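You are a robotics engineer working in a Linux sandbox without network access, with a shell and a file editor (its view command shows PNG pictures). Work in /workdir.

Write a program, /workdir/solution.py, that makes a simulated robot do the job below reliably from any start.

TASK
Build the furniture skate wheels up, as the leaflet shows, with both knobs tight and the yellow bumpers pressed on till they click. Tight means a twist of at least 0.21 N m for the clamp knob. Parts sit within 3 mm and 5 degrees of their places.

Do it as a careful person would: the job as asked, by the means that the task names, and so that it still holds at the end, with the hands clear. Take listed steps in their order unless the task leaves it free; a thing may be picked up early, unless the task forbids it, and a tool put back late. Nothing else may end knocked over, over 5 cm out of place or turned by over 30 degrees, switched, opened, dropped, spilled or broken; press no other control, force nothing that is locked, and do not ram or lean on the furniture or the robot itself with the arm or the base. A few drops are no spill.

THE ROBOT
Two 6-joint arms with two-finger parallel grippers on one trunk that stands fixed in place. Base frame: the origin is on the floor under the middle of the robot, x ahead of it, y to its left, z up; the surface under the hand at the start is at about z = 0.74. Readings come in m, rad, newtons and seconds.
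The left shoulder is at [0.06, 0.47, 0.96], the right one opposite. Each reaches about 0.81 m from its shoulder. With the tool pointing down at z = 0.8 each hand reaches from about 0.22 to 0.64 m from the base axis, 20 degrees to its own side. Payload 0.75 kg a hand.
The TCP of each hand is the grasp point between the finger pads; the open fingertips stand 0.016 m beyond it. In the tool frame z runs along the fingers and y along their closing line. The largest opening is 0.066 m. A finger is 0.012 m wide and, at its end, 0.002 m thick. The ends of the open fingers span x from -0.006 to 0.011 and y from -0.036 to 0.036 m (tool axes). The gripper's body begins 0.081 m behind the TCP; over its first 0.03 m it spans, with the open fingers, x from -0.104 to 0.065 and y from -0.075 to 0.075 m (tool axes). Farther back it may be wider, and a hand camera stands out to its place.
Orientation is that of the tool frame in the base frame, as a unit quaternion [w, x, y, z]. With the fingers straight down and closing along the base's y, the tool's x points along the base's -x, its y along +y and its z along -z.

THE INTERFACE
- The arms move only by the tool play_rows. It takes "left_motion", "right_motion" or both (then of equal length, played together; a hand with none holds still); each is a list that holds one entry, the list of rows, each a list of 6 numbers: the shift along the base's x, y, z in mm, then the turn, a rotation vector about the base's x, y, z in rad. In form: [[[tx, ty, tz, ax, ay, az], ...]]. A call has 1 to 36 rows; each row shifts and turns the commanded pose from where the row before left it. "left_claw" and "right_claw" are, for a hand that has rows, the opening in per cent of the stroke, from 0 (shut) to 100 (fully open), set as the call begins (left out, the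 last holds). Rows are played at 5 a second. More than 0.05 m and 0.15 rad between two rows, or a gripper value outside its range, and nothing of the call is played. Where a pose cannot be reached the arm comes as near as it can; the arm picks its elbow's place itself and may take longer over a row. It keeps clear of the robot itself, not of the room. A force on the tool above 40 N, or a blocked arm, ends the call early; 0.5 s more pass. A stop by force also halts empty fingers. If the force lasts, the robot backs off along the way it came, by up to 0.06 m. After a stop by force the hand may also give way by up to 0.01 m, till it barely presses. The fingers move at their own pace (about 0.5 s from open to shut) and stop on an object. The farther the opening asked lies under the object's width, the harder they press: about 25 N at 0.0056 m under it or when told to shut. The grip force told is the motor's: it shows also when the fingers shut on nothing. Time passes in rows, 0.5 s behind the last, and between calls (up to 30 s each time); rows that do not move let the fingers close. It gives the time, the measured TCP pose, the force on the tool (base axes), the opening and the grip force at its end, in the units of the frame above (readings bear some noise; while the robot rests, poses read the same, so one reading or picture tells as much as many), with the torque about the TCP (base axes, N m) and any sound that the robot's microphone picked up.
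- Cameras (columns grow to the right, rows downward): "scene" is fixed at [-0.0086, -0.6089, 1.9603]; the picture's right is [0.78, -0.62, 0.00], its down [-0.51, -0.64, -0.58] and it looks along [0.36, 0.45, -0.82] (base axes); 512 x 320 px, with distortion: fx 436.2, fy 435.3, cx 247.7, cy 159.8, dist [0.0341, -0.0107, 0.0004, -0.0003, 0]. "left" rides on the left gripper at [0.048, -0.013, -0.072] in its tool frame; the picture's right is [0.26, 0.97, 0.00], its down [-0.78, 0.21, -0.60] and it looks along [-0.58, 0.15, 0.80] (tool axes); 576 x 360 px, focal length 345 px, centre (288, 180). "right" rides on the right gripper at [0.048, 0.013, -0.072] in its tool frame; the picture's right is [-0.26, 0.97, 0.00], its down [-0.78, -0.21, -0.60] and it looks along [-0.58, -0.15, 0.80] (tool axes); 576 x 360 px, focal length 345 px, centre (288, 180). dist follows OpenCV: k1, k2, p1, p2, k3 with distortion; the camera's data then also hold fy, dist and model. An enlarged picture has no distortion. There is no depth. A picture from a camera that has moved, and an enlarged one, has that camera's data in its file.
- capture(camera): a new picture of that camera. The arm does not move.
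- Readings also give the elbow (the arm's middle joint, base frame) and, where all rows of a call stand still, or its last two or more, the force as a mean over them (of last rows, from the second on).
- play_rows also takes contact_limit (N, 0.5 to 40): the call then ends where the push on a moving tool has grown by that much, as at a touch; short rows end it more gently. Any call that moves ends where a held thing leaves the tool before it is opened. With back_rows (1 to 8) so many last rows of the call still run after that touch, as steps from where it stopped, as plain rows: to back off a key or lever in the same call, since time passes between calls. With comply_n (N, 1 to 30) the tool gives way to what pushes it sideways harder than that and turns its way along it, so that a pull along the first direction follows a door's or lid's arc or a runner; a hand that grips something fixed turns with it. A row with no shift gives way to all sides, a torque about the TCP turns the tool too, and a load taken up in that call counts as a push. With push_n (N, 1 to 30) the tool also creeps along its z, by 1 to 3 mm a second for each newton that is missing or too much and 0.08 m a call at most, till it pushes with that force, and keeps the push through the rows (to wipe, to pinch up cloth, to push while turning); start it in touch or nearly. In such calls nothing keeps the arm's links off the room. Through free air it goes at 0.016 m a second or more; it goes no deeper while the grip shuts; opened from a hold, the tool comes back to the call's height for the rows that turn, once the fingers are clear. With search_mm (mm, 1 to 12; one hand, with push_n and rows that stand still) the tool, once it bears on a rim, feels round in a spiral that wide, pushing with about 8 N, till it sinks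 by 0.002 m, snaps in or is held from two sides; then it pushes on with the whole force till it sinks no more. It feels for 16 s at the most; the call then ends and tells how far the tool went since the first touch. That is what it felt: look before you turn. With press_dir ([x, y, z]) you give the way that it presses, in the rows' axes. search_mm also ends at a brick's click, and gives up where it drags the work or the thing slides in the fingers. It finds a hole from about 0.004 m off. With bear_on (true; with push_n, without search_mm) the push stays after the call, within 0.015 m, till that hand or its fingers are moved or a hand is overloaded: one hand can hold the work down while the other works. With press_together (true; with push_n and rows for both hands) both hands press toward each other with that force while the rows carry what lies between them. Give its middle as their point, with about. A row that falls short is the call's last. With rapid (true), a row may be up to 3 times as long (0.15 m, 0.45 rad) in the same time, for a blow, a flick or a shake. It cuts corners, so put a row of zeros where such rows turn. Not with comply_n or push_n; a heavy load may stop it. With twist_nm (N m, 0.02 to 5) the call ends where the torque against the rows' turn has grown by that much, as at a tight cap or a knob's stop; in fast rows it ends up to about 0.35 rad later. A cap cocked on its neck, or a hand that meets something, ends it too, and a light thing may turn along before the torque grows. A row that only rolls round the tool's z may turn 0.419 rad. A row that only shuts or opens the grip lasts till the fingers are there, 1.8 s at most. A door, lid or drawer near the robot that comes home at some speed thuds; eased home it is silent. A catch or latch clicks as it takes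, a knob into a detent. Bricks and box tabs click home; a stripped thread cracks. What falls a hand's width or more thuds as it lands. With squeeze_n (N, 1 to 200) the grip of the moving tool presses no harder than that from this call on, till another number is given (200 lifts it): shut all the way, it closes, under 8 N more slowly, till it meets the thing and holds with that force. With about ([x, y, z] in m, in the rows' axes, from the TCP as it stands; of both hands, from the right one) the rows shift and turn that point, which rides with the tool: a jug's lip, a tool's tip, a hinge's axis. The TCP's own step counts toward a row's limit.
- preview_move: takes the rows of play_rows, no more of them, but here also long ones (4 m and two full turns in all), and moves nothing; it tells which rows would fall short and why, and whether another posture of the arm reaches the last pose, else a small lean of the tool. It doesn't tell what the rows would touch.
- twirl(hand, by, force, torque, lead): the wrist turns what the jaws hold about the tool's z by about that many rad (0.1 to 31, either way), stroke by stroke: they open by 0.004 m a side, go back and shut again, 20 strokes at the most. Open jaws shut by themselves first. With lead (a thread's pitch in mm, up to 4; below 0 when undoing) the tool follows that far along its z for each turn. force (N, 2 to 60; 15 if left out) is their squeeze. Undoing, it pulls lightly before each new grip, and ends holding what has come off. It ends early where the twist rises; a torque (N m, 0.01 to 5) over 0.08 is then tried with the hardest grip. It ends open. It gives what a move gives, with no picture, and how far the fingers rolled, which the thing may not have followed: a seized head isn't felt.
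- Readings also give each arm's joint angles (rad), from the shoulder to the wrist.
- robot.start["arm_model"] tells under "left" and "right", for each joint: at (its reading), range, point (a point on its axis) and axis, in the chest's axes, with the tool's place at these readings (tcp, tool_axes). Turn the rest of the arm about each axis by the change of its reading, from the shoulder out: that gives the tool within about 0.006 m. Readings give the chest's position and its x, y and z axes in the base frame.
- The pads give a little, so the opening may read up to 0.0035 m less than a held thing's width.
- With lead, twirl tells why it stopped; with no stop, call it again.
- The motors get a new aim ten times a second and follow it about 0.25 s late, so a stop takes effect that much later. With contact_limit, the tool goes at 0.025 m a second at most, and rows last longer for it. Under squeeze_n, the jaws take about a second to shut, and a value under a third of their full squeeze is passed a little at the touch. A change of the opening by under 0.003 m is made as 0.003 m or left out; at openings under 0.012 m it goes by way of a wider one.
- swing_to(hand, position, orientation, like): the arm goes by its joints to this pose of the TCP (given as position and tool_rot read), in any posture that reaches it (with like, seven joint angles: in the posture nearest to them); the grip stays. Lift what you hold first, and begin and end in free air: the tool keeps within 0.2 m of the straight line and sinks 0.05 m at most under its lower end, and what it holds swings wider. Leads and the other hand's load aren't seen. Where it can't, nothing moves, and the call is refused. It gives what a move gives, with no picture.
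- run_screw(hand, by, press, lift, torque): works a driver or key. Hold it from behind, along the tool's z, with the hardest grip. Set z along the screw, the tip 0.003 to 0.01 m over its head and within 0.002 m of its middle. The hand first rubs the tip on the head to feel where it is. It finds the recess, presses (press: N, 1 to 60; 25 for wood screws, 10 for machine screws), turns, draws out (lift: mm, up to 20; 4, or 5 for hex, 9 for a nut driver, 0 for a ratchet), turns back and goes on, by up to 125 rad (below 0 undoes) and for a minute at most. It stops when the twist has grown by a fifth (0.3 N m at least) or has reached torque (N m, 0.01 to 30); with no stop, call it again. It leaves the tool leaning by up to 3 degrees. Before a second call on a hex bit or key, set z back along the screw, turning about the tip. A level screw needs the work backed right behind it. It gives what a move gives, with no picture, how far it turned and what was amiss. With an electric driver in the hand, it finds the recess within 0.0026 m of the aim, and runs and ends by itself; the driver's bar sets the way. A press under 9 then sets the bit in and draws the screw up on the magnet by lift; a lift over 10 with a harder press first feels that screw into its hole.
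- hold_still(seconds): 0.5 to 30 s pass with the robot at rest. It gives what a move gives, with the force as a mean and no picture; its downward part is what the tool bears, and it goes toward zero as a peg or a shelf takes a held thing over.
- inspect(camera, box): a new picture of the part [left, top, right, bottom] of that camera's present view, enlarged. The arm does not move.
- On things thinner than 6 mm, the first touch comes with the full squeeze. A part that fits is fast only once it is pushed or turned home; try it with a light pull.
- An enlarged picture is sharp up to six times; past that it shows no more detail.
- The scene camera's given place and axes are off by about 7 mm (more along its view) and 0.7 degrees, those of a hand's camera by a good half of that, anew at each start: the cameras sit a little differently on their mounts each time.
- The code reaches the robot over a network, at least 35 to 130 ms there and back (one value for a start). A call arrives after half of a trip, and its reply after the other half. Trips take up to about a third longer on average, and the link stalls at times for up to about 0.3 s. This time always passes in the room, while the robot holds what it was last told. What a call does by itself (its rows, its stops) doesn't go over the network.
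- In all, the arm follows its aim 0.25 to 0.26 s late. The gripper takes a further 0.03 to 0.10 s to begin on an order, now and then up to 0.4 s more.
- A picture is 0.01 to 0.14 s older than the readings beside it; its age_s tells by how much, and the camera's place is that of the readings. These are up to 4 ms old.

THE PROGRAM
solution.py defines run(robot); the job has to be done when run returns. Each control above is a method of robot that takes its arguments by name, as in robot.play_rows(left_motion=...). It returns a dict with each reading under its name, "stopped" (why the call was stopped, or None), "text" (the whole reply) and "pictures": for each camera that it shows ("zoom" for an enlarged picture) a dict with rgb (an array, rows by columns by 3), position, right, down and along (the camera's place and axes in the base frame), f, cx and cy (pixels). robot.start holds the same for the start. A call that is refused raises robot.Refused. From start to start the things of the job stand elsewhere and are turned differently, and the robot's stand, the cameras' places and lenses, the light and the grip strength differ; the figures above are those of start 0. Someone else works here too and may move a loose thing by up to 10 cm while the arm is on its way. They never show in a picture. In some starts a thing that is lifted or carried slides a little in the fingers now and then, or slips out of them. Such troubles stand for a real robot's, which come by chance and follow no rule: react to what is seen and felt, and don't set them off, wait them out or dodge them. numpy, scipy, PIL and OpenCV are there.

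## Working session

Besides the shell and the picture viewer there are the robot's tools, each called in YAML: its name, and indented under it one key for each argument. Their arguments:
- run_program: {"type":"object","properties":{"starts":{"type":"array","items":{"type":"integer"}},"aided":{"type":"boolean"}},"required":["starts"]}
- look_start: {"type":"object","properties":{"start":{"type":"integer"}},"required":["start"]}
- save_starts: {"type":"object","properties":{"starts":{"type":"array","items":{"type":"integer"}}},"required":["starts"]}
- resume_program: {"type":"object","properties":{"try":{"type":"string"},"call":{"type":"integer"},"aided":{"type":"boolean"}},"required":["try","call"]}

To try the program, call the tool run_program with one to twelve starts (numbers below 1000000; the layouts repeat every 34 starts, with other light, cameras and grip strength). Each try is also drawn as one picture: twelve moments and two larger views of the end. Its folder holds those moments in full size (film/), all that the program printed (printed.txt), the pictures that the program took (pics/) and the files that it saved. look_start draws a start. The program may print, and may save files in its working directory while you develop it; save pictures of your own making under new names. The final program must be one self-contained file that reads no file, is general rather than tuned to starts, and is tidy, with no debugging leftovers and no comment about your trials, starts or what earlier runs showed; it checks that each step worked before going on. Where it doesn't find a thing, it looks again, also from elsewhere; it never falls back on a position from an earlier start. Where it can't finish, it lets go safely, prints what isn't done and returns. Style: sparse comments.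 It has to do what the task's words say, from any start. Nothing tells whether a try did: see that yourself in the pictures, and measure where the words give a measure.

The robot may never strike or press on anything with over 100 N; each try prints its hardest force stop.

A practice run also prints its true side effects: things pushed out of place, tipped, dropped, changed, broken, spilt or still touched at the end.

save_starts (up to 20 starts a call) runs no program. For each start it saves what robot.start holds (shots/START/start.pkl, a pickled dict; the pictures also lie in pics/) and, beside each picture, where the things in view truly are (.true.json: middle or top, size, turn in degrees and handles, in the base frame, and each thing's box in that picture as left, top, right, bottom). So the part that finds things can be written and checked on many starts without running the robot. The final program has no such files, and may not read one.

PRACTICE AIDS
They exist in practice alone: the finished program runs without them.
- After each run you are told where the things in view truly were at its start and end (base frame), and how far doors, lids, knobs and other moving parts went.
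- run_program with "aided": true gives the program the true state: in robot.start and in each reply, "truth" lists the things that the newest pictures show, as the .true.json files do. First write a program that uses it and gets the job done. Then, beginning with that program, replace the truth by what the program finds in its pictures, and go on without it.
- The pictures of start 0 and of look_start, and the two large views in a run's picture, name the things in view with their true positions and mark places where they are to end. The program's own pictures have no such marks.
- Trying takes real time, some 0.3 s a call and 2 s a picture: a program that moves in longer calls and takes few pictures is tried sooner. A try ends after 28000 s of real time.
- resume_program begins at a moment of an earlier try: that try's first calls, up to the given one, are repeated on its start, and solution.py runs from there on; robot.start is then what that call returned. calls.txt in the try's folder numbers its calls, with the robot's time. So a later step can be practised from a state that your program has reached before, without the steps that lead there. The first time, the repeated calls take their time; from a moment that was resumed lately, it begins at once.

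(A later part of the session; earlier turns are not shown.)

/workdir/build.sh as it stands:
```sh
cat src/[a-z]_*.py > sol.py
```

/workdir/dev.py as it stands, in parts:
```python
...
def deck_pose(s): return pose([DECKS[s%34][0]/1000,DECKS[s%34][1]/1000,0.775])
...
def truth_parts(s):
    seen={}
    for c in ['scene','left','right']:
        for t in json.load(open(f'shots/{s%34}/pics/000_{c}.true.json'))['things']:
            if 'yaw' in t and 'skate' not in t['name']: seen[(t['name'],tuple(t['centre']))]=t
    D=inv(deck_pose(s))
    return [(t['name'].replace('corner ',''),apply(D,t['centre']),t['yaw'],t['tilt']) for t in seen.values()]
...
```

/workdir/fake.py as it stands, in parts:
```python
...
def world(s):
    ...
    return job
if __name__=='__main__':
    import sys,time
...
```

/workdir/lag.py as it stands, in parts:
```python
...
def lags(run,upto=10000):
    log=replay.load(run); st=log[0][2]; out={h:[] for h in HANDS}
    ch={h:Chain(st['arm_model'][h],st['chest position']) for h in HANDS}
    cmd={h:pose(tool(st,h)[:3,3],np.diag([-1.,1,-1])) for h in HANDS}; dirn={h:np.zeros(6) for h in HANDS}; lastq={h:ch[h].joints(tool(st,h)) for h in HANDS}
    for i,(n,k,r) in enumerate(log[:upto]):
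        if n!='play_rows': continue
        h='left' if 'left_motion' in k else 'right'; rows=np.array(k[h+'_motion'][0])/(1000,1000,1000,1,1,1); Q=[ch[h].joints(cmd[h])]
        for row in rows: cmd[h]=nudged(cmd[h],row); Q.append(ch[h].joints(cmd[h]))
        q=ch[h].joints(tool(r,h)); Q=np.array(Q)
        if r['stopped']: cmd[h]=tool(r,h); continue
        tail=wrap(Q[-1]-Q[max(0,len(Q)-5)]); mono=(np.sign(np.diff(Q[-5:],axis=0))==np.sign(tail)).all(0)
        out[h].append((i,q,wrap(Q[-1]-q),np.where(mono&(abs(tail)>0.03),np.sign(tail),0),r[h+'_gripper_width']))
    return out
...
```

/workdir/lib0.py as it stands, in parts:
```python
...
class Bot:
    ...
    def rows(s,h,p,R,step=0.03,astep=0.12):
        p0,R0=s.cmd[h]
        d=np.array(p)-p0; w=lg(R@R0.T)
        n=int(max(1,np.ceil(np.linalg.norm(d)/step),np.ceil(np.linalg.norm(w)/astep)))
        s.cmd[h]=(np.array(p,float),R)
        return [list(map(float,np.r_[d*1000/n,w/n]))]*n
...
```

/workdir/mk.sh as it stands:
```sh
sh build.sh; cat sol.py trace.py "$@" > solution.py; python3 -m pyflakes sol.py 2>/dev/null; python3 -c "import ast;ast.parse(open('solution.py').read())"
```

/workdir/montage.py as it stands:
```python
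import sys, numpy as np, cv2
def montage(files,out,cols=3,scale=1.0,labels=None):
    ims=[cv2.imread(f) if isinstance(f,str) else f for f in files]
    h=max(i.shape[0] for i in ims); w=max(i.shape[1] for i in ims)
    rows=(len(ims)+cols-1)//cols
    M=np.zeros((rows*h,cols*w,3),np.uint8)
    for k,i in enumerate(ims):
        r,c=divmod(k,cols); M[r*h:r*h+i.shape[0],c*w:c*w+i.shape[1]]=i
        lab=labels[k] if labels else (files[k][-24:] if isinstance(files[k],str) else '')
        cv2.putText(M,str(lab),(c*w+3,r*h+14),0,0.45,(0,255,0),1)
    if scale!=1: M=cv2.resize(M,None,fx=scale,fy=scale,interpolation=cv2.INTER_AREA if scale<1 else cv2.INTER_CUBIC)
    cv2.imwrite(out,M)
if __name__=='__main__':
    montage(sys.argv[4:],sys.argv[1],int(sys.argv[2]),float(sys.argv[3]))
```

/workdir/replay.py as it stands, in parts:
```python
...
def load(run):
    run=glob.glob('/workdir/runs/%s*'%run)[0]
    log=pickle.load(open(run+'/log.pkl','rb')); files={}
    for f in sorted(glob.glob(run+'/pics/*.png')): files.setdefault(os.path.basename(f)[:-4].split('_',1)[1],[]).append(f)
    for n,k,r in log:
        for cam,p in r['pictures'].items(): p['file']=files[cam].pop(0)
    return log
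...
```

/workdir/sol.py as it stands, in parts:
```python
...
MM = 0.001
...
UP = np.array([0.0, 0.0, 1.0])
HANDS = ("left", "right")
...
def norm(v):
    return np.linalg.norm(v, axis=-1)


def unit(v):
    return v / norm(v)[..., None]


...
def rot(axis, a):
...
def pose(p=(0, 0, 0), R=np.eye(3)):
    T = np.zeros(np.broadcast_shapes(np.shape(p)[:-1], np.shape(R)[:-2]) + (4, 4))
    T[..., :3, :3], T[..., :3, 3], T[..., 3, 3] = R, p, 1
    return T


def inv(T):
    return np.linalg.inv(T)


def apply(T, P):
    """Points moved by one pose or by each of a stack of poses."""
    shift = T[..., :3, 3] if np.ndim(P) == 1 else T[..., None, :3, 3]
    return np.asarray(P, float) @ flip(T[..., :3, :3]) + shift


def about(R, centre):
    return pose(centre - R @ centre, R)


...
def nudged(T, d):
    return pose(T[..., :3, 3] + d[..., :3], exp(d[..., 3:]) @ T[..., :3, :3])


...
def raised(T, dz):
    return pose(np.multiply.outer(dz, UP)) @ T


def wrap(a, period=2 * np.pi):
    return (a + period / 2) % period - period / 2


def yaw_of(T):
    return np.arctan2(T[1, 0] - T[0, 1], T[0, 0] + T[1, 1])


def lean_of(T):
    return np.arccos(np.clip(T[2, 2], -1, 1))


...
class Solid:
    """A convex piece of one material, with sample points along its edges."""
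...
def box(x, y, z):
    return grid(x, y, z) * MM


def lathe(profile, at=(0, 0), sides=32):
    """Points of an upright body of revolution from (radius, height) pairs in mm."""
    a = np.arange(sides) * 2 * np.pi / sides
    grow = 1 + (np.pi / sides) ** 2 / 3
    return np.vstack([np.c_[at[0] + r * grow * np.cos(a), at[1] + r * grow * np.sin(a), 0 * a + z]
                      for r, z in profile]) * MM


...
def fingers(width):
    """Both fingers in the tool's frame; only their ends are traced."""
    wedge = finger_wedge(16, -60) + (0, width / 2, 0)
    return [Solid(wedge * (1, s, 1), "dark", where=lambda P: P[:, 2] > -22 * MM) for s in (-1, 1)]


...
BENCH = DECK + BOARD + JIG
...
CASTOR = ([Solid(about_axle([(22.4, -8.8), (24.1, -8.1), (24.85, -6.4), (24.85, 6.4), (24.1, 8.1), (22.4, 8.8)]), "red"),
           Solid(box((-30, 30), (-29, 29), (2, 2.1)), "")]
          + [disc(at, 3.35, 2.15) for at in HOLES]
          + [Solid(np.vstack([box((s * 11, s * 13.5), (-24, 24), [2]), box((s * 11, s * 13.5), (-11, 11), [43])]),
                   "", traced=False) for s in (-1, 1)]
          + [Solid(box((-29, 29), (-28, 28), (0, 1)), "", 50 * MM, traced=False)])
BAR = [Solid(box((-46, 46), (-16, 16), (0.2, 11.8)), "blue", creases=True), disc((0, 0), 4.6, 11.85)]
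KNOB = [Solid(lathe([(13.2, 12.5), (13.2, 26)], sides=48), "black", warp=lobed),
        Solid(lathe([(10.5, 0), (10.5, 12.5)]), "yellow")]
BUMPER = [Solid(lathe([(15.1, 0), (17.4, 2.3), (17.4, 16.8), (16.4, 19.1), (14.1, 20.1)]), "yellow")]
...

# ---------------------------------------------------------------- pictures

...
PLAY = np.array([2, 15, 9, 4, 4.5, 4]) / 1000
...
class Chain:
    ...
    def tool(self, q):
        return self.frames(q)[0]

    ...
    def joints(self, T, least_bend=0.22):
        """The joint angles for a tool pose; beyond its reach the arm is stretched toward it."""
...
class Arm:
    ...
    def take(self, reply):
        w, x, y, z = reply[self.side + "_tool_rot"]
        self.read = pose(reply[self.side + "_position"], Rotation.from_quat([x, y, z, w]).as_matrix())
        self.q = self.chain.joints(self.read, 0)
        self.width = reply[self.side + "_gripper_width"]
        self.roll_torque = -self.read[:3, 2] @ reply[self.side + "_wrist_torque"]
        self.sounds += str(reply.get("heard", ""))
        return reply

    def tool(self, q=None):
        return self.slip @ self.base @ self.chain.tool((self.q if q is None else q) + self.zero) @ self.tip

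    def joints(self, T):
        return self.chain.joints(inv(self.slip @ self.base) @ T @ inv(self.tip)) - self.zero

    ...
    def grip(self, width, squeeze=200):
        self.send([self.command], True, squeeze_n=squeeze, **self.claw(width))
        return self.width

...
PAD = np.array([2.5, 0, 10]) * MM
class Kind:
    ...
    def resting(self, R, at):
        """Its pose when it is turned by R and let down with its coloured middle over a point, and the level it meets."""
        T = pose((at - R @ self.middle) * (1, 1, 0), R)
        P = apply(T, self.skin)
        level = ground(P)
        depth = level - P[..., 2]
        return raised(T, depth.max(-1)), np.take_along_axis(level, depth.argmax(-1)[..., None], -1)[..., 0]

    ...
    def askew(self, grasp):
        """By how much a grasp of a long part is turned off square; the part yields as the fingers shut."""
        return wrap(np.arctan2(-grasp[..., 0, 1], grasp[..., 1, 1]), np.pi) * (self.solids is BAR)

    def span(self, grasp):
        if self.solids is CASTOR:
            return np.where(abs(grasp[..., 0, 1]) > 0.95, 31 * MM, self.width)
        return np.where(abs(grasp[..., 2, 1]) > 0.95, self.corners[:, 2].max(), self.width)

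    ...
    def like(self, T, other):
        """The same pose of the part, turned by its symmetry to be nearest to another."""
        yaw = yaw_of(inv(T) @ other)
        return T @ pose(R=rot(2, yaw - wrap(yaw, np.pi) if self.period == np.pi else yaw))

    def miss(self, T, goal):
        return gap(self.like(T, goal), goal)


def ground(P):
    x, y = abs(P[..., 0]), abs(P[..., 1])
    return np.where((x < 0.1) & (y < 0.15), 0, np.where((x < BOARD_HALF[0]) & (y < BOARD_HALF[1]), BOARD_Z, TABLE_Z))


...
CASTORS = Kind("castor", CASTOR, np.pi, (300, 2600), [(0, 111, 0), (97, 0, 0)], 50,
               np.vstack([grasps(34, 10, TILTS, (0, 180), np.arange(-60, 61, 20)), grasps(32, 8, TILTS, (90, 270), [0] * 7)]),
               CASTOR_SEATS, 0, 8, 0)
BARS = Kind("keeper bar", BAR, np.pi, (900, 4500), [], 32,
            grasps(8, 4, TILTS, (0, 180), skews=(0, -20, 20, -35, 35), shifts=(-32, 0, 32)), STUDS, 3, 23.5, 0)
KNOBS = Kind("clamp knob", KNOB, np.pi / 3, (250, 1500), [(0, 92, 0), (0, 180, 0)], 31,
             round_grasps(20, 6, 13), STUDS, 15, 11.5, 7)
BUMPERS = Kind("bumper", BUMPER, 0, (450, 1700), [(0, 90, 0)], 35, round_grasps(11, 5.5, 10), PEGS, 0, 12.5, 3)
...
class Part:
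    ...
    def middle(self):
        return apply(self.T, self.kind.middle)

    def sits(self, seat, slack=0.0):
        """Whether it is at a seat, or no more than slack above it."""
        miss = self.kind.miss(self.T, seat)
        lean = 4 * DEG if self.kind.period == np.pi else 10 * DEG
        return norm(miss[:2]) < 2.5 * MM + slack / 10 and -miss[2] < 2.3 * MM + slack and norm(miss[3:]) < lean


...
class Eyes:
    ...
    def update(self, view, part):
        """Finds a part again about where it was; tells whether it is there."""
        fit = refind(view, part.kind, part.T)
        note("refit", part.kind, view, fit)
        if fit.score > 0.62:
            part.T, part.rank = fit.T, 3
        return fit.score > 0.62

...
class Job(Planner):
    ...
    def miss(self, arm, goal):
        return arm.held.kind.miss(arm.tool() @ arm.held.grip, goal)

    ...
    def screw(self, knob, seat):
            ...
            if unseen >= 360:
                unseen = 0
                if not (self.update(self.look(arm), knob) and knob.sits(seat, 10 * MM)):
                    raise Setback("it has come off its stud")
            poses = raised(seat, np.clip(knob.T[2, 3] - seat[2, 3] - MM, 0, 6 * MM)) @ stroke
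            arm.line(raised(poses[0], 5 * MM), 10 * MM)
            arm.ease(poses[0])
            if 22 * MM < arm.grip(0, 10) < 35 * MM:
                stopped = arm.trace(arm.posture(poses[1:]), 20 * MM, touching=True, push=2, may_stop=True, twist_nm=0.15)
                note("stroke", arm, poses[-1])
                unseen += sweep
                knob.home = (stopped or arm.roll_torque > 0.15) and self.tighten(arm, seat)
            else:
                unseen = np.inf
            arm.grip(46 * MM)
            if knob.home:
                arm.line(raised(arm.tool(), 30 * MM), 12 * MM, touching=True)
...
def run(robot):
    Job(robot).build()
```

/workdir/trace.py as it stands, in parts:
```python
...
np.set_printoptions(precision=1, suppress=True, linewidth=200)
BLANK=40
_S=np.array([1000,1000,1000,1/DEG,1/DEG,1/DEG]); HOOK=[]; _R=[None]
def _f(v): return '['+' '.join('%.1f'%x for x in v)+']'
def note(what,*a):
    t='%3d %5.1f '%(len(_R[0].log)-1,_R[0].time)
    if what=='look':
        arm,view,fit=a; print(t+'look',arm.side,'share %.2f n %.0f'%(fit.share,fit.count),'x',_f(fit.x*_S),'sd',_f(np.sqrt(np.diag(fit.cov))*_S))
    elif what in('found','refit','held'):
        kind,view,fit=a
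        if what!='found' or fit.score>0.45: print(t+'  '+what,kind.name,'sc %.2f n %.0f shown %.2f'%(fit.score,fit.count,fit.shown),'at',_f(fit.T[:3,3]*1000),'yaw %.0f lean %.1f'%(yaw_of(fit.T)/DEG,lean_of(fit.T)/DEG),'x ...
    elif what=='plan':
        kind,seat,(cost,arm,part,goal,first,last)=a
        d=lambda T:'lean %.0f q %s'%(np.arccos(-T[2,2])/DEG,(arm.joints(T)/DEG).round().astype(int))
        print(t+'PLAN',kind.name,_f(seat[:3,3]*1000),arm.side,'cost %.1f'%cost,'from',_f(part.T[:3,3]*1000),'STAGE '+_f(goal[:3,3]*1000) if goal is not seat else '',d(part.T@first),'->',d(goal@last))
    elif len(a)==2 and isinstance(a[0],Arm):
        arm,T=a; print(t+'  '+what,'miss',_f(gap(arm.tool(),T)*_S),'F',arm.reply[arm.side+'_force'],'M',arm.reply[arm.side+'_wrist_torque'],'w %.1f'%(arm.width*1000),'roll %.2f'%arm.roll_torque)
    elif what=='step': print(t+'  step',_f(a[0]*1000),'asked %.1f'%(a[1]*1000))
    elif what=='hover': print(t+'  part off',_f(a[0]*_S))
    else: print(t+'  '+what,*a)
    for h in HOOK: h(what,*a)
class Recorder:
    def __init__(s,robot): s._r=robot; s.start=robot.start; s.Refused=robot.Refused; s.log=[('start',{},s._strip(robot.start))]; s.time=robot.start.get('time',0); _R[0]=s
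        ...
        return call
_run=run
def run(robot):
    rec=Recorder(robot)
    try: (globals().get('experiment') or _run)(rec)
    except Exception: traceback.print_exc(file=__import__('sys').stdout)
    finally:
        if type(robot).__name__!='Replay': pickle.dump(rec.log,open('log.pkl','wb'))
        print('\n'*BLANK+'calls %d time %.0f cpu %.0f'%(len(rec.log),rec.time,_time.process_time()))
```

```bash
cd /workdir; sed -i 's/        return fit.score > 0.62$/        return bool(fit.score > 0.62)/' src/f_job.py
cat > sim.py <<'E'
"""Crude stand-in for smoke tests: kinematic arms, ray-cast convex solids, rule-based contact."""
import sys,types,pickle,cv2,numpy as np,io,contextlib,time
import dev, fake
from sol import *
COL=dict(wood=(170,125,75),mat=(52,60,50),red=(170,40,35),blue=(35,70,140),yellow=(215,165,25),black=(22,21,22),dark=(25,25,25),steel=(150,150,150),shade=(70,70,70))
def cyl(at,r,z0,z1,stuff): return Solid(lathe([(r,z0),(r,z1)],at,16),stuff)
LOOKS={CASTORS:[(CASTOR[0],'red'),(Solid(box((-30,30),(-29,29),(0,2.1)),''),'steel')]+[(s,'dark') for s in CASTOR[2:6]]+[(s,'steel') for s in CASTOR[6:8]],
 BARS:[(BAR[0],'blue'),(BAR[1],'dark')],
 KNOBS:[(cyl((0,0),13.3,12.5,26,''),'black'),(KNOB[1],'yellow')]+[(cyl((10.8*np.cos(a),10.8*np.sin(a)),5,12.5,26,''),'black') for a in np.arange(6)*np.pi/3],
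 BUMPERS:[(BUMPER[0],'yellow'),(cyl((0,0),4.5,-0.1,1,''),'dark')]}
FIXED=[(s,s.stuff) for s in BENCH]+[(Solid(box((-400,300),(-900,900),(-60,-35.1)),'',1.0),(120,125,115))]
class Sim:
    replay=True
    class Refused(Exception): pass
    def __init__(s,n,events=()):
        s.rng=np.random.default_rng(n); job=fake.world(n); s.parts=job.parts; s.events=list(events); s.time=0; s.calls=0
        d=pickle.load(open(f'shots/{n%34}/start.pkl','rb')); s.D=inv(dev.deck_pose(n))
        s.arms={a.side:types.SimpleNamespace(chain=a.chain,mount=a.mount,cmd=a.command,q=a.q.copy(),w=0.066,held=None,zero=s.rng.normal(size=6)*(0.004,.01,.01,.02,.02,.02),tq=0,squeeze=25) for a in job.arms}
        for p in s.parts: p.depth=None; p.home=False
        s.start=dict(d,**s.reading()); s.start['pictures']={h:s.picture(h) for h in HANDS}
    def true(s,a): return s.D@a.chain.tool(a.q+a.zero)
    def reading(s,stopped=None,**k):
        r=dict(stopped=stopped,text='',time=s.time,pictures={},**k)
        for h,a in s.arms.items():
            T=a.chain.tool(a.q); x,y,z,w=Rotation.from_matrix(T[:3,:3]).as_quat()
            r.update({h+'_position':T[:3,3].round(4).tolist(),h+'_tool_rot':np.round([w,x,y,z],3).tolist(),h+'_gripper_width':a.w,h+'_force':[0,0,0],h+'_wrist_torque':(-T[:3,2]*a.tq).round(2).tolist()})
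        return r
    def picture(s,h):
        a=s.arms[h]; C=s.true(a)@a.mount; W,H,f=576,360,345.
        im=np.zeros((H,W,3),np.float32)+60; Z=np.full((H,W),np.inf)
        bodies=[(FIXED,np.eye(4)),([(x,'dark') for x in fingers(a.w)],s.true(a))]+[(LOOKS[p.kind],p.T) for p in s.parts]
        for sol,T in bodies:
            M=inv(C)@T; Mi=inv(M)
            for x,c in sol:
                P=apply(M,x.corners)
                if (P[:,2]<0).all(): continue
                uv=P[:,:2]/np.maximum(P[:,2:],1e-3)*f+(287.5,179.5); lo=np.clip(uv.min(0),0,(W,H)).astype(int); hi=np.clip(uv.max(0)+2,0,(W,H)).astype(int)
                if (P[:,2]<0).any(): lo,hi=(0,0),(W,H)
                if hi[0]<=lo[0] or hi[1]<=lo[1]: continue
                v,u=np.mgrid[lo[1]:hi[1],lo[0]:hi[0]]; d=(np.dstack([(u-287.5)/f,(v-179.5)/f,u*0+1])@Mi[:3,:3].T).astype(np.float32)
                pl=x.planes.astype(np.float32); rate=d@pl[:,:3].T; t=-(pl[:,:3]@Mi[:3,3].astype(np.float32)+pl[:,3])/np.where(rate==0,1e-9,rate)
                e=np.where(rate<0,t,-np.inf); k=e.argmax(2); e=e.max(2); z=Z[lo[1]:hi[1],lo[0]:hi[0]]
                hit=(e>0)&(e<np.where(rate>0,t,np.inf).min(2))&(e<z); z[hit]=e[hit]
                n=pl[k[hit],:3]@T[:3,:3].T
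                im[lo[1]:hi[1],lo[0]:hi[0]][hit]=np.array(COL.get(c,c))*(0.7+0.3*n@unit(np.array([.3,.2,1])))[:,None]
        im=np.clip(cv2.GaussianBlur(im,(0,0),0.7)+s.rng.normal(size=im.shape),0,255).astype(np.uint8); s.last=im
        R=a.chain.tool(a.q)@a.mount
        return dict(rgb=im,position=R[:3,3],right=R[:3,0],down=R[:3,1],along=R[:3,2],f=f,cx=288.,cy=180.)
    def capture(s,camera): s.calls+=1; return dict(stopped=None,text='',pictures={camera:s.picture(camera)})
    def hold_still(s,seconds): s.time+=seconds; return s.reading()
    def seat(s,p):
        for T in p.kind.seats:
            m=p.kind.miss(p.T,T)
            if norm(m[:2])<12*MM and -m[2]<0.05 and lean_of(p.T)<0.3: return T,norm(m[:2])<2*MM
        return None,False
    def floor(s,p):
        T,good=s.seat(p)
        if T is None: return p.T[2,3]+(ground(apply(p.T,p.kind.skin))-apply(p.T,p.kind.skin)[:,2]).max()
        if p.depth is not None: return T[2,3]+p.depth
        if not good and p.T[2,3]>T[2,3]+p.kind.guide-1.5*MM: return T[2,3]+p.kind.guide
        return T[2,3]+p.kind.rest
    def drop(s,a):
        p,a.held=a.held,None; T,good=s.seat(p)
        if T is not None and p.T[2,3]<T[2,3]+p.kind.guide-MM: p.T=raised(p.kind.like(T,p.T),s.floor(p)-T[2,3]); return
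        R=min([np.eye(3)]+p.kind.falls,key=lambda R:abs(R[2,2]-p.T[2,2])); turn=Rotation.align_vectors([UP],[p.T[:3,:3]@R[2]])[0].as_matrix()
        p.T=p.kind.resting(turn@p.T[:3,:3],p.middle+(T is not None)*np.array([0.0,-0.05*np.sign(p.middle[1]),0]))[0]
    def play_rows(s,**k):
        s.calls+=1; h='left' if 'left_motion' in k else 'right'; a=s.arms[h]; rows=np.array(k[h+'_motion'][0]); heard={}; stopped=None
        assert 1<=len(rows)<=36 and norm(rows[:,:3]).max()<=50 and norm(rows[:,3:]).max()<=0.15
        assert not set(k)-{h+'_motion',h+'_claw','squeeze_n','twist_nm'},k
        if h+'_claw' in k:
            w=k[h+'_claw']*0.00066; T=s.true(a)
            if a.held and w>a.w: s.drop(a); a.tq=0
            if not a.held:
                a.w=w
                for p in s.parts:
                    g=inv(p.T)@T; c=apply(g,PAD); body=p.kind.solids[0]
                    if (body.planes[:,:3]@c+body.planes[:,3]).max()<3*MM and w<p.kind.span(g):
                        a.w=float(p.kind.span(g))-0.001; a.held=p; p.T=p.T@pose(R=rot(2,p.kind.askew(g))); p.grip=inv(T)@p.T; p.lifted=0
                        if p.depth is None: p.grip[1,3]-=apply(p.grip@g,PAD)[1]*(p.kind is not BARS)
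        for row in rows:
            a.cmd=nudged(a.cmd,row*(MM,MM,MM,1,1,1)); want=a.chain.joints(raised(a.cmd,-0.005)); want=a.q+wrap(want-a.q)
            before=a.q; a.q=np.clip(a.q,want-PLAY*1.1,want+PLAY*1.1); s.time+=0.2
            if a.held:
                p=a.held; old=p.T; p.T=s.true(a)@p.grip; T,good=s.seat(p); under=s.floor(p)-p.T[2,3]
                if p.kind is KNOBS and T is not None and (p.depth is not None or p.T[2,3]-T[2,3]<8*MM):
                    p.depth=(7*MM if p.depth is None else p.depth)+wrap(yaw_of(p.T)-yaw_of(old))/2/np.pi*2*MM; a.tq=max(0,-p.depth/MM*5); p.home=a.tq>0.21 or p.home
                    if a.tq>k.get('twist_nm',9): stopped='twist'; break
                if p.kind is BUMPERS and under>0.02 and T is not None and not p.home: p.home=True; p.depth=0; heard=dict(heard='snap')
                if under>0: a.q=a.chain.joints(inv(s.D)@raised(s.true(a),under))-a.zero; p.T=s.true(a)@p.grip
                if p.T[2,3]>0.05 and s.events and s.events[0]==('slip',p.kind.name): s.events.pop(0); s.drop(a); a.w=0; stopped='it left the tool'; print('** slip'); break
                if p.T[2,3]>0.05 and s.events and s.events[0]==('slide',p.kind.name): s.events.pop(0); p.grip=about(rot(1,0.2),PAD)@pose(UP*0.002)@p.grip; print('** slide')
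            elif a.w<0.004:
                tip=apply(s.true(a),(0.003,0,0.016))
                for p in s.parts:
                    if p.kind is BUMPERS and norm((tip-p.T[:3,3])[:2])<0.015 and tip[2]<0.023:
                        if tip[2]<0.003 and not p.home: p.home=True; p.T[2,3]=0; heard=dict(heard='snap')
                        a.q=a.chain.joints(inv(s.D)@raised(s.true(a),0.023-tip[2]))-a.zero
            elif s.events and s.events[0][0]=='move':
                tip=s.true(a)[:3,3]
                for p in s.parts:
                    if p.kind.name==s.events[0][1] and norm(p.middle-tip)<0.11 and abs(p.middle[1])>0.2 and s.time>45:
                        for _ in range(99):
                            at=p.middle+np.r_[s.rng.uniform(-.07,.07,2),0]
                            if all(norm((q.middle-at)[:2])>0.08 for q in s.parts if q is not p) and abs(at[1])>0.21: break
                        p.T=p.kind.resting(rot(2,1.)@p.T[:3,:3],at)[0]; s.events.pop(0); print('** moved',p.kind.name,at); break
        if stopped: a.cmd=a.chain.tool(a.q)
        s.time+=0.6
        return s.reading(stopped,**heard)
if __name__=='__main__':
    n=int(sys.argv[1]); sim=Sim(n,[tuple(e.replace('_',' ').split(':')) for e in sys.argv[2:]])
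    m=types.ModuleType('m'); exec(compile(open('solution.py').read(),'solution.py','exec'),m.__dict__)
    try: m.run(sim)
    finally: cv2.imwrite('v/sim.png',sim.last[:,:,::-1])
    print('RESULT',n,''.join('+' if any(p.sits(T) for T in p.kind.seats) and (p.home or p.kind in(CASTORS,BARS)) else p.kind.name[0] for p in sim.parts),'calls',sim.calls)
E
sed -i "s/if type(robot).__name__!='Replay': pickle/if not hasattr(type(robot),'replay'): pickle/; s/^BLANK=40/BLANK=1/" trace.py
sh mk.sh; time python3 sim.py 1 > v/sim1.txt 2>&1; tail -25 v/sim1.txt | cut -c1-170
```

```text
  File "solution.py", line 1562, in run
    Job(robot).build()
    ~~~~~~~~~~~~~~~~^^
  File "solution.py", line 1544, in build
    self.advance(kind, seats[0])
    ~~~~~~~~~~~~^^^^^^^^^^^^^^^^
  File "solution.py", line 1522, in advance
    self.transfer(arm, part, goal, first, last, seat)
    ~~~~~~~~~~~~~^^^^^^^^^^^^^^^^^^^^^^^^^^^^^^^^^^^^
  File "solution.py", line 1391, in transfer
    self.pick(arm, part, first)
    ~~~~~~~~~^^^^^^^^^^^^^^^^^^
  File "solution.py", line 1288, in pick
    arm.ease(target)
    ~~~~~~~~^^^^^^^^
  File "solution.py", line 667, in ease
    note("eased", self, T)
    ~~~~^^^^^^^^^^^^^^^^^^
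  File "solution.py", line 1582, in note
    arm,T=a; print(t+'  '+what,'miss',_f(gap(arm.tool(),T)*_S),'F',arm.reply[arm.side+'_force'],'M',arm.reply[arm.side+'_wrist_torque'],'w %.1f'%(arm.width*1000),'roll %.
                                                                   ^^^^^^^^^
AttributeError: 'Arm' object has no attribute 'reply'

calls 24 time 37 cpu 14
RESULT 1 cccckkbbbbcc calls 23
real	0m11.237s
user	0m13.547s
sys	0m0.400s
```

```bash
cd /workdir; python3 - <<'E'
s=open('trace.py').read()
s=s.replace("arm,T=a; print(","arm,T=a; rep=[l[2] for l in _R[0].log if 'time' in l[2]][-1]; print(").replace("arm.reply[","rep[")
s=s.replace("def note(what,*a):\n","""_out=[]; _print=print; LIVE=[False]
def print(*a,**k):
    if LIVE[0]: _print(*a)
    _out.append(' '.join(map(str,a)))
def note(what,*a):
    try: _note(what,*a)
    except Exception as e: print('note failed',what,repr(e))
    for h in HOOK: h(what,*a)
def _note(what,*a):
""").replace("    else: print(t+'  '+what,*a)\n    for h in HOOK: h(what,*a)\n","    else: print(t+'  '+what,*a)\n")
s=s[:s.index("_run=run")]+'''_run=run
def run(robot):
    rec=Recorder(robot); LIVE[0]=hasattr(type(robot),'replay')
    try: (globals().get('experiment') or _run)(rec)
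    except Exception: print(traceback.format_exc())
    finally:
        if not LIVE[0]:
            pickle.dump(rec.log,open('log.pkl','wb')); open('trace.txt','w').write('\\n'.join(_out)+'\\n')
            for l in [l for l in _out if l[:1].isalpha()][-6:]: _print(l[-200:])
        _print('calls %d pics %d time %.0f cpu %.0f'%(len(rec.log),sum(l[0]=='capture' for l in rec.log),rec.time,_time.process_time()))
'''
open('trace.py','w').write(s)
E
sh mk.sh; time python3 sim.py 1 > v/sim1.txt 2>&1; tail -25 v/sim1.txt | cut -c1-170;  grep -E '^[a-zA-Z*]' v/sim1.txt | head -20
```

```text
1246 ! None ['']
1246 1418.6   press 26 
1247 ! None ['']
1247 1419.6   press 30 
1248 ! None ['']
1248 1420.6   press 34 
1249 ! None ['']
1250 ! None ['']
1251 ! None ['']
1252 ! None ['']
1252 1424.4 look left share 0.82 n 149 x [0.0 0.0 0.0 -0.0 -0.0 -0.0] sd [0.5 0.4 0.3 0.3 0.2 0.1]
1252 1424.4   refit bumper sc 1.00 n 65 shown 1.00 at [45.4 181.3 -19.9] yaw 12 lean 12.5 x [-0.1 0.6 -1.1 -0.4 -0.1 2.8]
Traceback (most recent call last):
  File "solution.py", line 1607, in run
    try: (globals().get('experiment') or _run)(rec)
         ~~~~~~~~~~~~~~~~~~~~~~~~~~~~~~~~~~~~~^^^^^
  File "solution.py", line 1562, in run
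    Job(robot).build()
    ~~~~~~~~~~~~~~~~^^
  File "solution.py", line 1557, in build
    raise Setback("a %s could not be fitted" % kind.name)
m.Setback: a bumper could not be fitted

calls 1253 pics 190 time 1424 cpu 185
RESULT 1 ++++++bbbb++ calls 1252
Traceback (most recent call last):
m.Setback: a bumper could not be fitted
calls 1253 pics 190 time 1424 cpu 185
RESULT 1 ++++++bbbb++ calls 1252
real	2m13.590s
user	2m59.672s
sys	0m5.656s
```

```bash
cd /workdir; sed -i "s/for l in r\['text'\].split('\\\\n') if not l/for l in r['text'].split('\\\\n') if l and not l/" trace.py; sh mk.sh; grep -v "None \[''\]" v/sim1.txt > v/s.txt; grep -n PLAN v/s.txt | cut -c1-150; n=$(grep -n 'PLAN bumper' v/s.txt | head -1 | cut -d: -f1); sed -n "$n,$((n+50))p" v/s.txt | cut -c1-140
```

```text
30: 19  32.4 PLAN castor [64.0 -85.0 0.0] right cost 0.7 from [112.0 -312.0 -21.0]  lean 30 q [  19   46   76  -28   35 -128] -> lean 30 q [  40   55 
48: 38  52.6 PLAN castor [-64.0 -85.0 0.0] right cost 0.4 from [-14.9 -235.1 -20.8]  lean 15 q [  28   35   93  -11   39 -145] -> lean 15 q [  46   41
67: 56  71.6 PLAN castor [64.0 85.0 0.0] left cost 1.2 from [-14.8 235.0 -20.8]  lean 30 q [-36  35  98  42  26 110] -> lean 36 q [-38  53  58  10  32
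94: 85 106.4 PLAN castor [-64.0 85.0 0.0] left cost 0.5 from [119.0 269.9 -21.0]  lean 25 q [-26  56  53  23  53 125] -> lean 25 q [-52  44  73  27  4
112:104 126.8 PLAN keeper bar [0.0 85.0 3.0] left cost 1.3 from [27.3 395.0 -21.4]  lean 15 q [-11  57  52   3  83   7] -> lean 15 q [-44  60  42  13 
133:125 155.4 PLAN keeper bar [0.0 -85.0 3.0] right cost 0.6 from [-20.8 -374.5 -21.4]  lean 15 q [  12   30  107  -11   28 -143] -> lean 15 q [  41  
153:147 182.0 PLAN clamp knob [0.0 -85.0 15.0] right cost 0.4 from [62.1 -390.0 -21.0]  lean 20 q [  3  39  89  13  34 147] -> lean 20 q [ 35  45  68 
207:242 348.6 PLAN clamp knob [0.0 85.0 15.0] left cost 0.4 from [131.9 341.0 -20.9]  lean 25 q [-16  50  67  10  37 162] -> lean 25 q [-42  47  66   
261:337 510.8 PLAN bumper [87.0 137.0 0.0] left cost 1.0 from [-137.0 235.0 -21.1]  lean 30 q [-27  26 123 -67  21 -73] -> lean 30 q [ -27   58   50  
287:364 542.6 PLAN bumper [87.0 137.0 0.0] left cost 0.7 from [47.8 182.2 -18.5]  lean 21 q [ -27   52   63  -14   47 -138] -> lean 35 q [ -26   56   
307:385 563.4 PLAN bumper [87.0 137.0 0.0] left cost 0.8 from [74.7 149.2 -0.2]  lean 34 q [ -26   53   63  -29   37 -127] -> lean 35 q [ -26   56   5
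333:412 589.6 PLAN bumper [87.0 137.0 0.0] left cost 0.7 from [43.3 180.6 -18.1]  lean 22 q [ -27   50   67  -15   43 -140] -> lean 35 q [ -26   56   
362:442 620.2 PLAN bumper [87.0 137.0 0.0] left cost 0.7 from [48.5 184.2 -19.5]  lean 22 q [ -26   52   64  -18   46 -130] -> lean 35 q [ -26   56   
388:469 647.0 PLAN bumper [87.0 137.0 0.0] left cost 0.7 from [45.2 181.0 -20.3]  lean 23 q [ -26   52   64  -18   46 -132] -> lean 35 q [ -26   56   
414:496 673.8 PLAN bumper [87.0 137.0 0.0] left cost 0.7 from [45.8 181.9 -20.5]  lean 23 q [ -26   52   64  -19   46 -131] -> lean 35 q [ -26   56   
440:523 700.6 PLAN bumper [87.0 137.0 0.0] left cost 0.7 from [45.3 180.8 -20.2]  lean 23 q [ -26   52   65  -18   45 -131] -> lean 35 q [ -26   56   
466:550 727.4 PLAN bumper [87.0 137.0 0.0] left cost 0.7 from [45.7 181.4 -20.5]  lean 23 q [ -25   53   62  -20   49 -124] -> lean 35 q [ -26   56   
492:577 754.4 PLAN bumper [87.0 137.0 0.0] left cost 0.7 from [45.6 181.3 -20.4]  lean 23 q [ -25   53   62  -20   49 -126] -> lean 35 q [ -26   56   
518:604 781.2 PLAN bumper [87.0 137.0 0.0] left cost 0.7 from [45.6 181.7 -20.1]  lean 23 q [ -26   51   66  -17   44 -134] -> lean 35 q [ -26   56   
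544:631 808.0 PLAN bumper [87.0 137.0 0.0] left cost 0.7 from [45.6 181.2 -20.1]  lean 23 q [ -26   52   65  -19   45 -130] -> lean 35 q [ -26   56   
570:658 834.8 PLAN bumper [87.0 137.0 0.0] left cost 0.7 from [45.9 182.0 -20.4]  lean 23 q [ -25   53   63  -21   48 -125] -> lean 35 q [ -26   56   
596:685 861.6 PLAN bumper [87.0 137.0 0.0] left cost 0.7 from [45.4 181.6 -20.4]  lean 23 q [ -26   52   65  -19   46 -130] -> lean 35 q [ -26   56   
622:712 888.4 PLAN bumper [87.0 137.0 0.0] left cost 0.7 from [45.8 181.5 -20.5]  lean 23 q [ -25   52   64  -20   47 -127] -> lean 35 q [ -26   56   
648:739 915.2 PLAN bumper [87.0 137.0 0.0] left cost 0.7 from [46.0 182.0 -20.5]  lean 23 q [ -25   52   64  -19   47 -130] -> lean 35 q [ -26   56   
674:766 942.0 PLAN bumper [87.0 137.0 0.0] left cost 0.7 from [45.6 181.3 -20.5]  lean 23 q [ -25   53   63  -20   48 -127] -> lean 35 q [ -26   56   
700:793 968.8 PLAN bumper [87.0 137.0 0.0] left cost 0.7 from [45.3 181.3 -20.4]  lean 23 q [ -26   52   64  -19   47 -129] -> lean 35 q [ -26   56   
726:820 995.6 PLAN bumper [87.0 137.0 0.0] left cost 0.7 from [45.4 181.3 -20.5]  lean 23 q [ -26   52   64  -19   47 -129] -> lean 35 q [ -26   56   
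752:847 1022.4 PLAN bumper [87.0 137.0 0.0] left cost 0.7 from [45.2 181.3 -20.5]  lean 23 q [ -25   53   63  -20   48 -127] -> lean 35 q [ -26   56  
778:874 1049.2 PLAN bumper [87.0 137.0 0.0] left cost 0.7 from [45.7 181.6 -20.0]  lean 23 q [ -26   52   65  -18   45 -132] -> lean 35 q [ -26   56  
804:901 1076.0 PLAN bumper [87.0 137.0 0.0] left cost 0.7 from [44.5 180.5 -20.3]  lean 23 q [ -26   52   65  -18   45 -133] -> lean 35 q [ -26   56  
830:928 1102.8 PLAN bumper [87.0 137.0 0.0] left cost 0.7 from [45.4 181.4 -20.0]  lean 23 q [ -26   52   65  -18   45 -133] -> lean 35 q [ -26   56  
856:955 1129.6 PLAN bumper [87.0 137.0 0.0] left cost 0.7 from [45.7 181.7 -20.5]  lean 23 q [ -25   53   63  -20   48 -126] -> lean 35 q [ -26   56  
882:982 1156.4 PLAN bumper [87.0 137.0 0.0] left cost 0.7 from [45.7 181.8 -19.9]  lean 22 q [ -26   52   65  -17   45 -133] -> lean 35 q [ -26   56  
908:1009 1183.2 PLAN bumper [87.0 137.0 0.0] left cost 0.7 from [45.4 181.4 -20.5]  lean 23 q [ -25   53   63  -19   48 -128] -> lean 35 q [ -26   56 
934:1036 1210.0 PLAN bumper [87.0 137.0 0.0] left cost 0.7 from [45.4 181.4 -20.2]  lean 22 q [ -26   52   64  -18   46 -131] -> lean 35 q [ -26   56 
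960:1063 1236.8 PLAN bumper [87.0 137.0 0.0] left cost 0.7 from [45.8 182.8 -20.6]  lean 23 q [ -26   51   66  -18   44 -134] -> lean 35 q [ -26   56 
986:1090 1263.6 PLAN bumper [87.0 137.0 0.0] left cost 0.7 from [45.5 182.0 -20.0]  lean 23 q [ -26   51   66  -18   45 -134] -> lean 35 q [ -26   56 
1012:1117 1290.4 PLAN bumper [87.0 137.0 0.0] left cost 0.7 from [46.0 182.6 -20.6]  lean 24 q [ -25   53   64  -21   47 -125] -> lean 35 q [ -26   56
1038:1144 1317.2 PLAN bumper [87.0 137.0 0.0] left cost 0.7 from [46.0 182.3 -20.3]  lean 23 q [ -26   52   65  -19   46 -130] -> lean 35 q [ -26   56
1064:1171 1344.0 PLAN bumper [87.0 137.0 0.0] left cost 0.7 from [46.0 183.0 -20.6]  lean 23 q [ -25   52   64  -20   46 -129] -> lean 35 q [ -26   56
1090:1198 1370.8 PLAN bumper [87.0 137.0 0.0] left cost 0.7 from [44.9 180.6 -20.5]  lean 23 q [ -26   52   64  -19   46 -131] -> lean 35 q [ -26   56
1116:1225 1397.6 PLAN bumper [87.0 137.0 0.0] left cost 0.7 from [45.8 181.8 -20.4]  lean 23 q [ -26   51   66  -17   44 -134] -> lean 35 q [ -26   56
337 510.8 PLAN bumper [87.0 137.0 0.0] left cost 1.0 from [-137.0 235.0 -21.1]  lean 30 q [-27  26 123 -67  21 -73] -> lean 30 q [ -27   58 
339 516.2 look left share 1.00 n 54 x [-0.3 -0.0 0.0 -0.0 0.0 -0.1] sd [0.7 1.7 1.4 0.6 0.5 0.1]
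339 516.2   refit bumper sc 1.00 n 65 shown 1.00 at [-137.0 235.1 -21.3] yaw 2 lean 0.3 x [0.0 0.1 -0.3 -0.1 -0.1 -1.4]
339 516.2   face 0.9895967807299216 1.0
341 518.6   eased miss [-0.1 -0.0 -0.1 -0.1 0.2 -0.1] F [0, 0, 0] M [-0.0, 0.0, 0.0] w 53.0 roll 0.00
342 519.4   width 0.034
345 523.6 look left share 0.90 n 246 x [-0.1 -0.1 -0.1 0.0 -0.0 0.0] sd [0.2 0.2 0.2 0.2 0.1 0.1]
345 523.6   held bumper sc 0.97 n 62 shown 0.99 at [87.7 136.9 53.8] yaw 14 lean 0.3 x [0.1 -0.0 0.3 -0.3 -0.1 -0.5]
347 525.8 look left share 0.90 n 262 x [-0.0 -0.1 -0.1 -0.1 0.1 0.0] sd [0.1 0.1 0.1 0.2 0.1 0.1]
347 525.8   held bumper sc 0.98 n 63 shown 0.99 at [87.0 136.9 24.4] yaw 14 lean 0.2 x [-0.0 -0.0 -0.0 -0.2 0.0 -0.5]
347 525.8   part off [-0.0 0.1 0.1 0.2 0.0 0.0]
348 526.8   step [-0.0 0.1 -17.4] asked 17.4
349 527.8   step [0.0 0.0 -13.5] asked 13.4
350 528.8   step [-0.1 0.1 -9.5] asked 9.4
351 529.8   step [-0.2 0.1 -5.5] asked 5.4
352 530.8   step [-0.1 0.2 -1.5] asked 1.4
353 531.8   step [-0.2 0.1 0.0] asked -2.6
354 532.8   press 10 
355 533.8   press 14 
356 534.8   press 18 
357 535.8   press 22 
358 536.8   press 26 
359 537.8   press 30 
360 538.8   press 34 
364 542.6 look left share 0.82 n 154 x [0.1 0.0 -0.1 -0.1 0.0 -0.0] sd [0.5 0.5 0.2 0.3 0.2 0.1]
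364 542.6   refit bumper sc 0.97 n 63 shown 1.00 at [47.8 182.2 -18.5] yaw 15 lean 14.4 x [-0.2 0.6 -1.2 0.5 -0.5 4.7]
364 542.6 PLAN bumper [87.0 137.0 0.0] left cost 0.7 from [47.8 182.2 -18.5]  lean 21 q [ -27   52   63  -14   47 -138] -> lean 35 q [ -26  
366 544.0 look left share 0.81 n 151 x [0.2 0.2 -0.1 -0.1 0.1 -0.0] sd [0.5 0.5 0.3 0.4 0.2 0.1]
366 544.0   refit bumper sc 1.00 n 65 shown 1.00 at [47.2 181.5 -19.5] yaw 21 lean 12.3 x [-0.5 -0.2 -1.0 -2.0 -0.8 6.8]
366 544.0   face 0.9856255702174875 1.0
368 546.4   eased miss [0.0 0.0 0.0 0.0 -0.0 0.1] F [0, 0, 0] M [-0.0, 0.0, 0.0] w 53.0 roll 0.00
369 547.2   width 0.034
372 550.4 look left share 0.92 n 248 x [-0.1 -0.1 -0.1 -0.1 0.0 0.0] sd [0.2 0.3 0.2 0.2 0.1 0.1]
372 550.4   held bumper sc 0.98 n 64 shown 0.99 at [87.6 136.9 51.7] yaw 15 lean 1.5 x [0.2 -0.3 -1.0 -0.5 -1.5 0.1]
374 552.6 look left share 0.90 n 258 x [-0.1 -0.1 -0.0 -0.1 0.0 -0.0] sd [0.1 0.1 0.1 0.2 0.1 0.1]
374 552.6   held bumper sc 1.00 n 64 shown 0.99 at [87.0 135.9 24.4] yaw 15 lean 2.2 x [0.1 -0.1 -0.1 -1.9 -1.2 0.2]
374 552.6   part off [0.0 1.1 0.1 1.8 1.2 0.0]
375 553.6   step [-0.3 -0.1 -17.4] asked 17.4
376 554.6   step [-0.2 -0.1 -13.4] asked 13.4
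377 555.6   step [-0.2 -0.2 -9.4] asked 9.4
378 556.6   step [-0.3 -0.1 -5.3] asked 5.4
379 557.6   step [-0.3 -0.1 -1.3] asked 1.4
380 558.6   step [-0.3 -0.1 0.4] asked -2.6
381 559.6   press 10 snap
385 563.4 look left share 0.88 n 389 x [-0.0 0.1 -0.1 -0.1 0.1 0.0] sd [0.2 0.2 0.2 0.2 0.1 0.1]
385 563.4   refit bumper sc 1.00 n 65 shown 1.00 at [74.7 149.2 -0.2] yaw 16 lean 1.1 x [0.1 -0.5 -1.1 -1.7 -0.4 2.0]
385 563.4 PLAN bumper [87.0 137.0 0.0] left cost 0.8 from [74.7 149.2 -0.2]  lean 34 q [ -26   53   63  -29   37 -127] -> lean 35 q [ -26   
387 564.6 look left share 0.86 n 397 x [0.0 0.1 -0.1 -0.1 0.0 -0.0] sd [0.2 0.2 0.2 0.1 0.1 0.1]
387 564.6   refit bumper sc 1.00 n 66 shown 1.00 at [74.9 149.1 -0.4] yaw 18 lean 0.4 x [0.1 -0.1 -0.2 -0.4 -0.7 1.8]
387 564.6   face 0.9777492023916086 1.0026882
389 567.0   eased miss [0.0 -0.2 -0.0 0.0 0.0 -0.1] F [0, 0, 0] M [-0.0, 0.0, 0.0] w 53.0 roll 0.00
```

```bash
cd /workdir; python3 - <<'E'
s=open('sim.py').read()
s=s.replace("                if under>0: a.q=a.chain.joints(inv(s.D)@raised(s.true(a),under))-a.zero; p.T=s.true(a)@p.grip",
"""                if p.kind is BUMPERS and under>0.003: a.q=before; p.T=old
                elif under>0: a.q=a.chain.joints(inv(s.D)@raised(s.true(a),under))-a.zero; p.T=s.true(a)@p.grip""")
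s=s.replace("if p.kind is BUMPERS and under>0.02 and T is not None and not p.home: p.home=True;","if p.kind is BUMPERS and under>0.02 and old[2,3]<0.004 and old[2,3]>-0.002 and abs(old[1,3])<0.15 and not p.home: p.home=True;")
open('sim.py','w').write(s)
E
for s in 3 4 5; do echo == $s; grep -E 'knob|PLAN|bumper' runs/013_start$s/printed.txt | cut -c1-110; done; python3 - <<'E'
from dev import *
for s in (3,4,5): print(s,[(n[:4],(c*1000).round().astype(int).tolist(),round(t)) for n,c,y,t in truth_parts(s)])
E
```

```text
== 3
  6  15.9   found bumper sc 0.96 n 32 shown 1.00 at [-129.0 230.1 -21.0] yaw 0 lean 0.2 x [-0.0 0.4 -0.0 0.0 0
  6  15.9   found bumper sc 0.52 n 12 shown 0.75 at [-101.0 366.0 -3.6] yaw 65 lean 90.6 x [-0.9 3.9 -0.1 -0.6
  8  18.6   found clamp knob sc 0.76 n 31 shown 1.00 at [141.6 333.2 -20.7] yaw 14 lean 0.1 x [-0.1 -0.2 0.3 -
  8  18.6   found bumper sc 0.99 n 34 shown 0.86 at [-96.4 382.5 -20.6] yaw -1 lean 0.1 x [-0.3 2.0 0.4 0.0 0.
 10  21.2   found clamp knob sc 0.47 n 22 shown 1.00 at [130.3 343.9 -3.7] yaw -43 lean 93.1 x [0.3 -0.0 0.2 1
 10  21.2   found bumper sc 1.00 n 36 shown 1.00 at [-95.2 381.2 -21.0] yaw 1 lean 0.1 x [0.1 0.2 0.0 -0.1 -0.
 15  34.9   found bumper sc 1.00 n 35 shown 1.00 at [-136.1 -324.1 -21.0] yaw 0 lean 0.2 x [-0.4 0.1 -0.0 -0.0
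 17  37.2   found clamp knob sc 0.88 n 30 shown 1.00 at [113.8 -298.3 -21.2] yaw 47 lean 0.8 x [1.3 0.5 -0.2 -
 17  37.2   found bumper sc 0.55 n 15 shown 0.79 at [-84.4 -398.2 -3.3] yaw -107 lean 91.2 x [0.2 -3.6 0.1 1.2
 19  39.9   found clamp knob sc 0.45 n 19 shown 1.00 at [125.6 -278.3 -3.5] yaw -119 lean 94.6 x [1.3 1.2 -0.1
 19  39.9   found bumper sc 1.00 n 33 shown 1.00 at [-135.9 -324.1 -20.9] yaw 1 lean 0.1 x [-0.4 -0.2 0.1 -0.1
 19  39.9   found bumper sc 1.00 n 35 shown 1.00 at [-91.0 -413.2 -21.0] yaw 1 lean 0.3 x [-0.0 -0.0 0.0 -0.3 
 19  39.9 PLAN castor [64.0 -85.0 0.0] right cost 2.2 from [-14.9 -235.0 -20.6]  lean 40 q [ 37  41  93 -66  2
== 4
  6  16.0   found bumper sc 0.97 n 31 shown 1.00 at [-137.2 281.9 -20.9] yaw -1 lean 0.0 x [-0.2 0.3 0.1 0.0 -
  6  16.0   found bumper sc 1.00 n 32 shown 1.00 at [-105.2 224.9 -20.9] yaw -1 lean 0.1 x [0.0 0.5 0.1 0.1 0.
 10  21.0   found clamp knob sc 0.64 n 25 shown 1.00 at [110.3 371.4 -20.9] yaw 25 lean 0.2 x [0.1 0.1 0.1 0.1
 15  35.3   found clamp knob sc 0.54 n 12 shown 0.98 at [92.0 -248.9 -3.6] yaw 179 lean 93.8 x [2.5 5.6 0.0 -0
 15  35.3   found bumper sc 1.00 n 29 shown 1.00 at [-165.3 -237.7 -18.3] yaw -174 lean 86.8 x [-0.1 0.1 -0.2 
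 15  35.3   found bumper sc 1.00 n 31 shown 1.00 at [-105.0 -225.2 -20.9] yaw -0 lean 0.1 x [0.2 -0.5 0.1 -0.1
 19  41.9   found clamp knob sc 0.73 n 13 shown 0.76 at [-2.2 -253.8 -3.7] yaw 179 lean 92.6 x [-2.4 10.2 0.3 
 19  41.9   found clamp knob sc 0.81 n 27 shown 1.00 at [60.5 -390.4 -21.1] yaw 31 lean 0.2 x [-0.2 -0.8 -0.1 
 19  41.9 PLAN castor [64.0 -85.0 0.0] right cost 0.5 from [-14.9 -235.1 -20.7]  lean 25 q [  24   30  106  -2
== 5
  6  16.0   found bumper sc 0.83 n 27 shown 1.00 at [-135.0 240.3 -21.1] yaw 2 lean 0.1 x [-2.0 0.1 -0.1 -0.1 
  6  16.0   found bumper sc 0.81 n 28 shown 1.00 at [-50.2 335.3 -21.1] yaw -1 lean 0.1 x [-3.1 -0.1 -0.1 -0.0
  8  18.5   found clamp knob sc 0.46 n 20 shown 1.00 at [173.3 71.5 5.2] yaw 176 lean 105.4 x [-3.0 1.2 -0.0 0
  8  18.5   found bumper sc 1.00 n 37 shown 1.00 at [-50.1 334.9 -21.0] yaw -1 lean 0.2 x [-1.0 -0.1 -0.0 0.2 
 10  21.2   found clamp knob sc 0.98 n 30 shown 1.00 at [-0.9 429.3 -21.0] yaw 4 lean 0.7 x [0.5 0.4 -0.0 0.3 
 10  21.2   found bumper sc 0.90 n 29 shown 1.00 at [-49.6 335.0 -21.0] yaw 0 lean 0.2 x [-1.9 0.0 -0.0 -0.0 0
 15  35.2   found clamp knob sc 0.75 n 31 shown 1.00 at [-23.1 -413.0 -21.0] yaw 15 lean 0.3 x [0.2 0.1 0.0 0.
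 15  35.2   found bumper sc 0.93 n 29 shown 1.00 at [-188.2 -246.9 -35.1] yaw -1 lean 0.2 x [0.1 0.0 -0.1 0.2 
 15  35.2   found bumper sc 1.00 n 25 shown 0.78 at [-129.9 -369.0 -20.9] yaw -0 lean 0.0 x [0.2 -3.0 0.1 0.0 
 17  39.2   found clamp knob sc 0.54 n 22 shown 1.00 at [-25.1 -230.7 -2.7] yaw 1 lean 96.8 x [-3.0 6.6 -0.1 -
 17  39.2 PLAN castor [64.0 -85.0 0.0] right cost 0.5 from [-15.0 -235.0 -20.5]  lean 25 q [  23   30  107  -2
3 [('cast', [-15, 235, 0], 0), ('cast', [60, 264, 0], 0), ('cast', [-15, -235, 0], 0), ('cast', [38, -312, 0], 0), ('keep', [106, 426, -15], 0), ('keep', [48, -452, -19], 19), ('bump', [-129, 230, -11], 0), ('bump', [-95, 381, -11], 0), ('bump', [-91, -413, -11], 0), ('bump', [-136, -324, -11], 0), ('clam', [142, 332, -8], 0), ('clam', [113, -299, -8], 0)]
4 [('cast', [-15, 235, 0], 0), ('cast', [-15, 394, 0], 0), ('cast', [-15, -235, 0], 0), ('cast', [86, -251, 0], 0), ('keep', [145, 238, -15], 0), ('keep', [138, -365, -15], 0), ('bump', [-105, 225, -11], 0), ('bump', [-137, 282, -11], 0), ('bump', [-105, -225, -11], 0), ('bump', [-175, -238, -18], 87), ('clam', [111, 371, -8], 0), ('clam', [61, -390, -8], 0)]
5 [('cast', [-15, 235, 0], 0), ('cast', [95, 235, 0], 0), ('cast', [-15, -235, 0], 0), ('cast', [95, -235, 0], 0), ('keep', [128, 303, -15], 0), ('keep', [112, -419, -15], 0), ('bump', [-135, 240, -11], 0), ('bump', [-50, 335, -11], 0), ('bump', [-188, -247, -25], 0), ('bump', [-130, -369, -11], 0), ('clam', [-2, 429, -8], 0), ('clam', [-23, -413, -8], 0)]
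```

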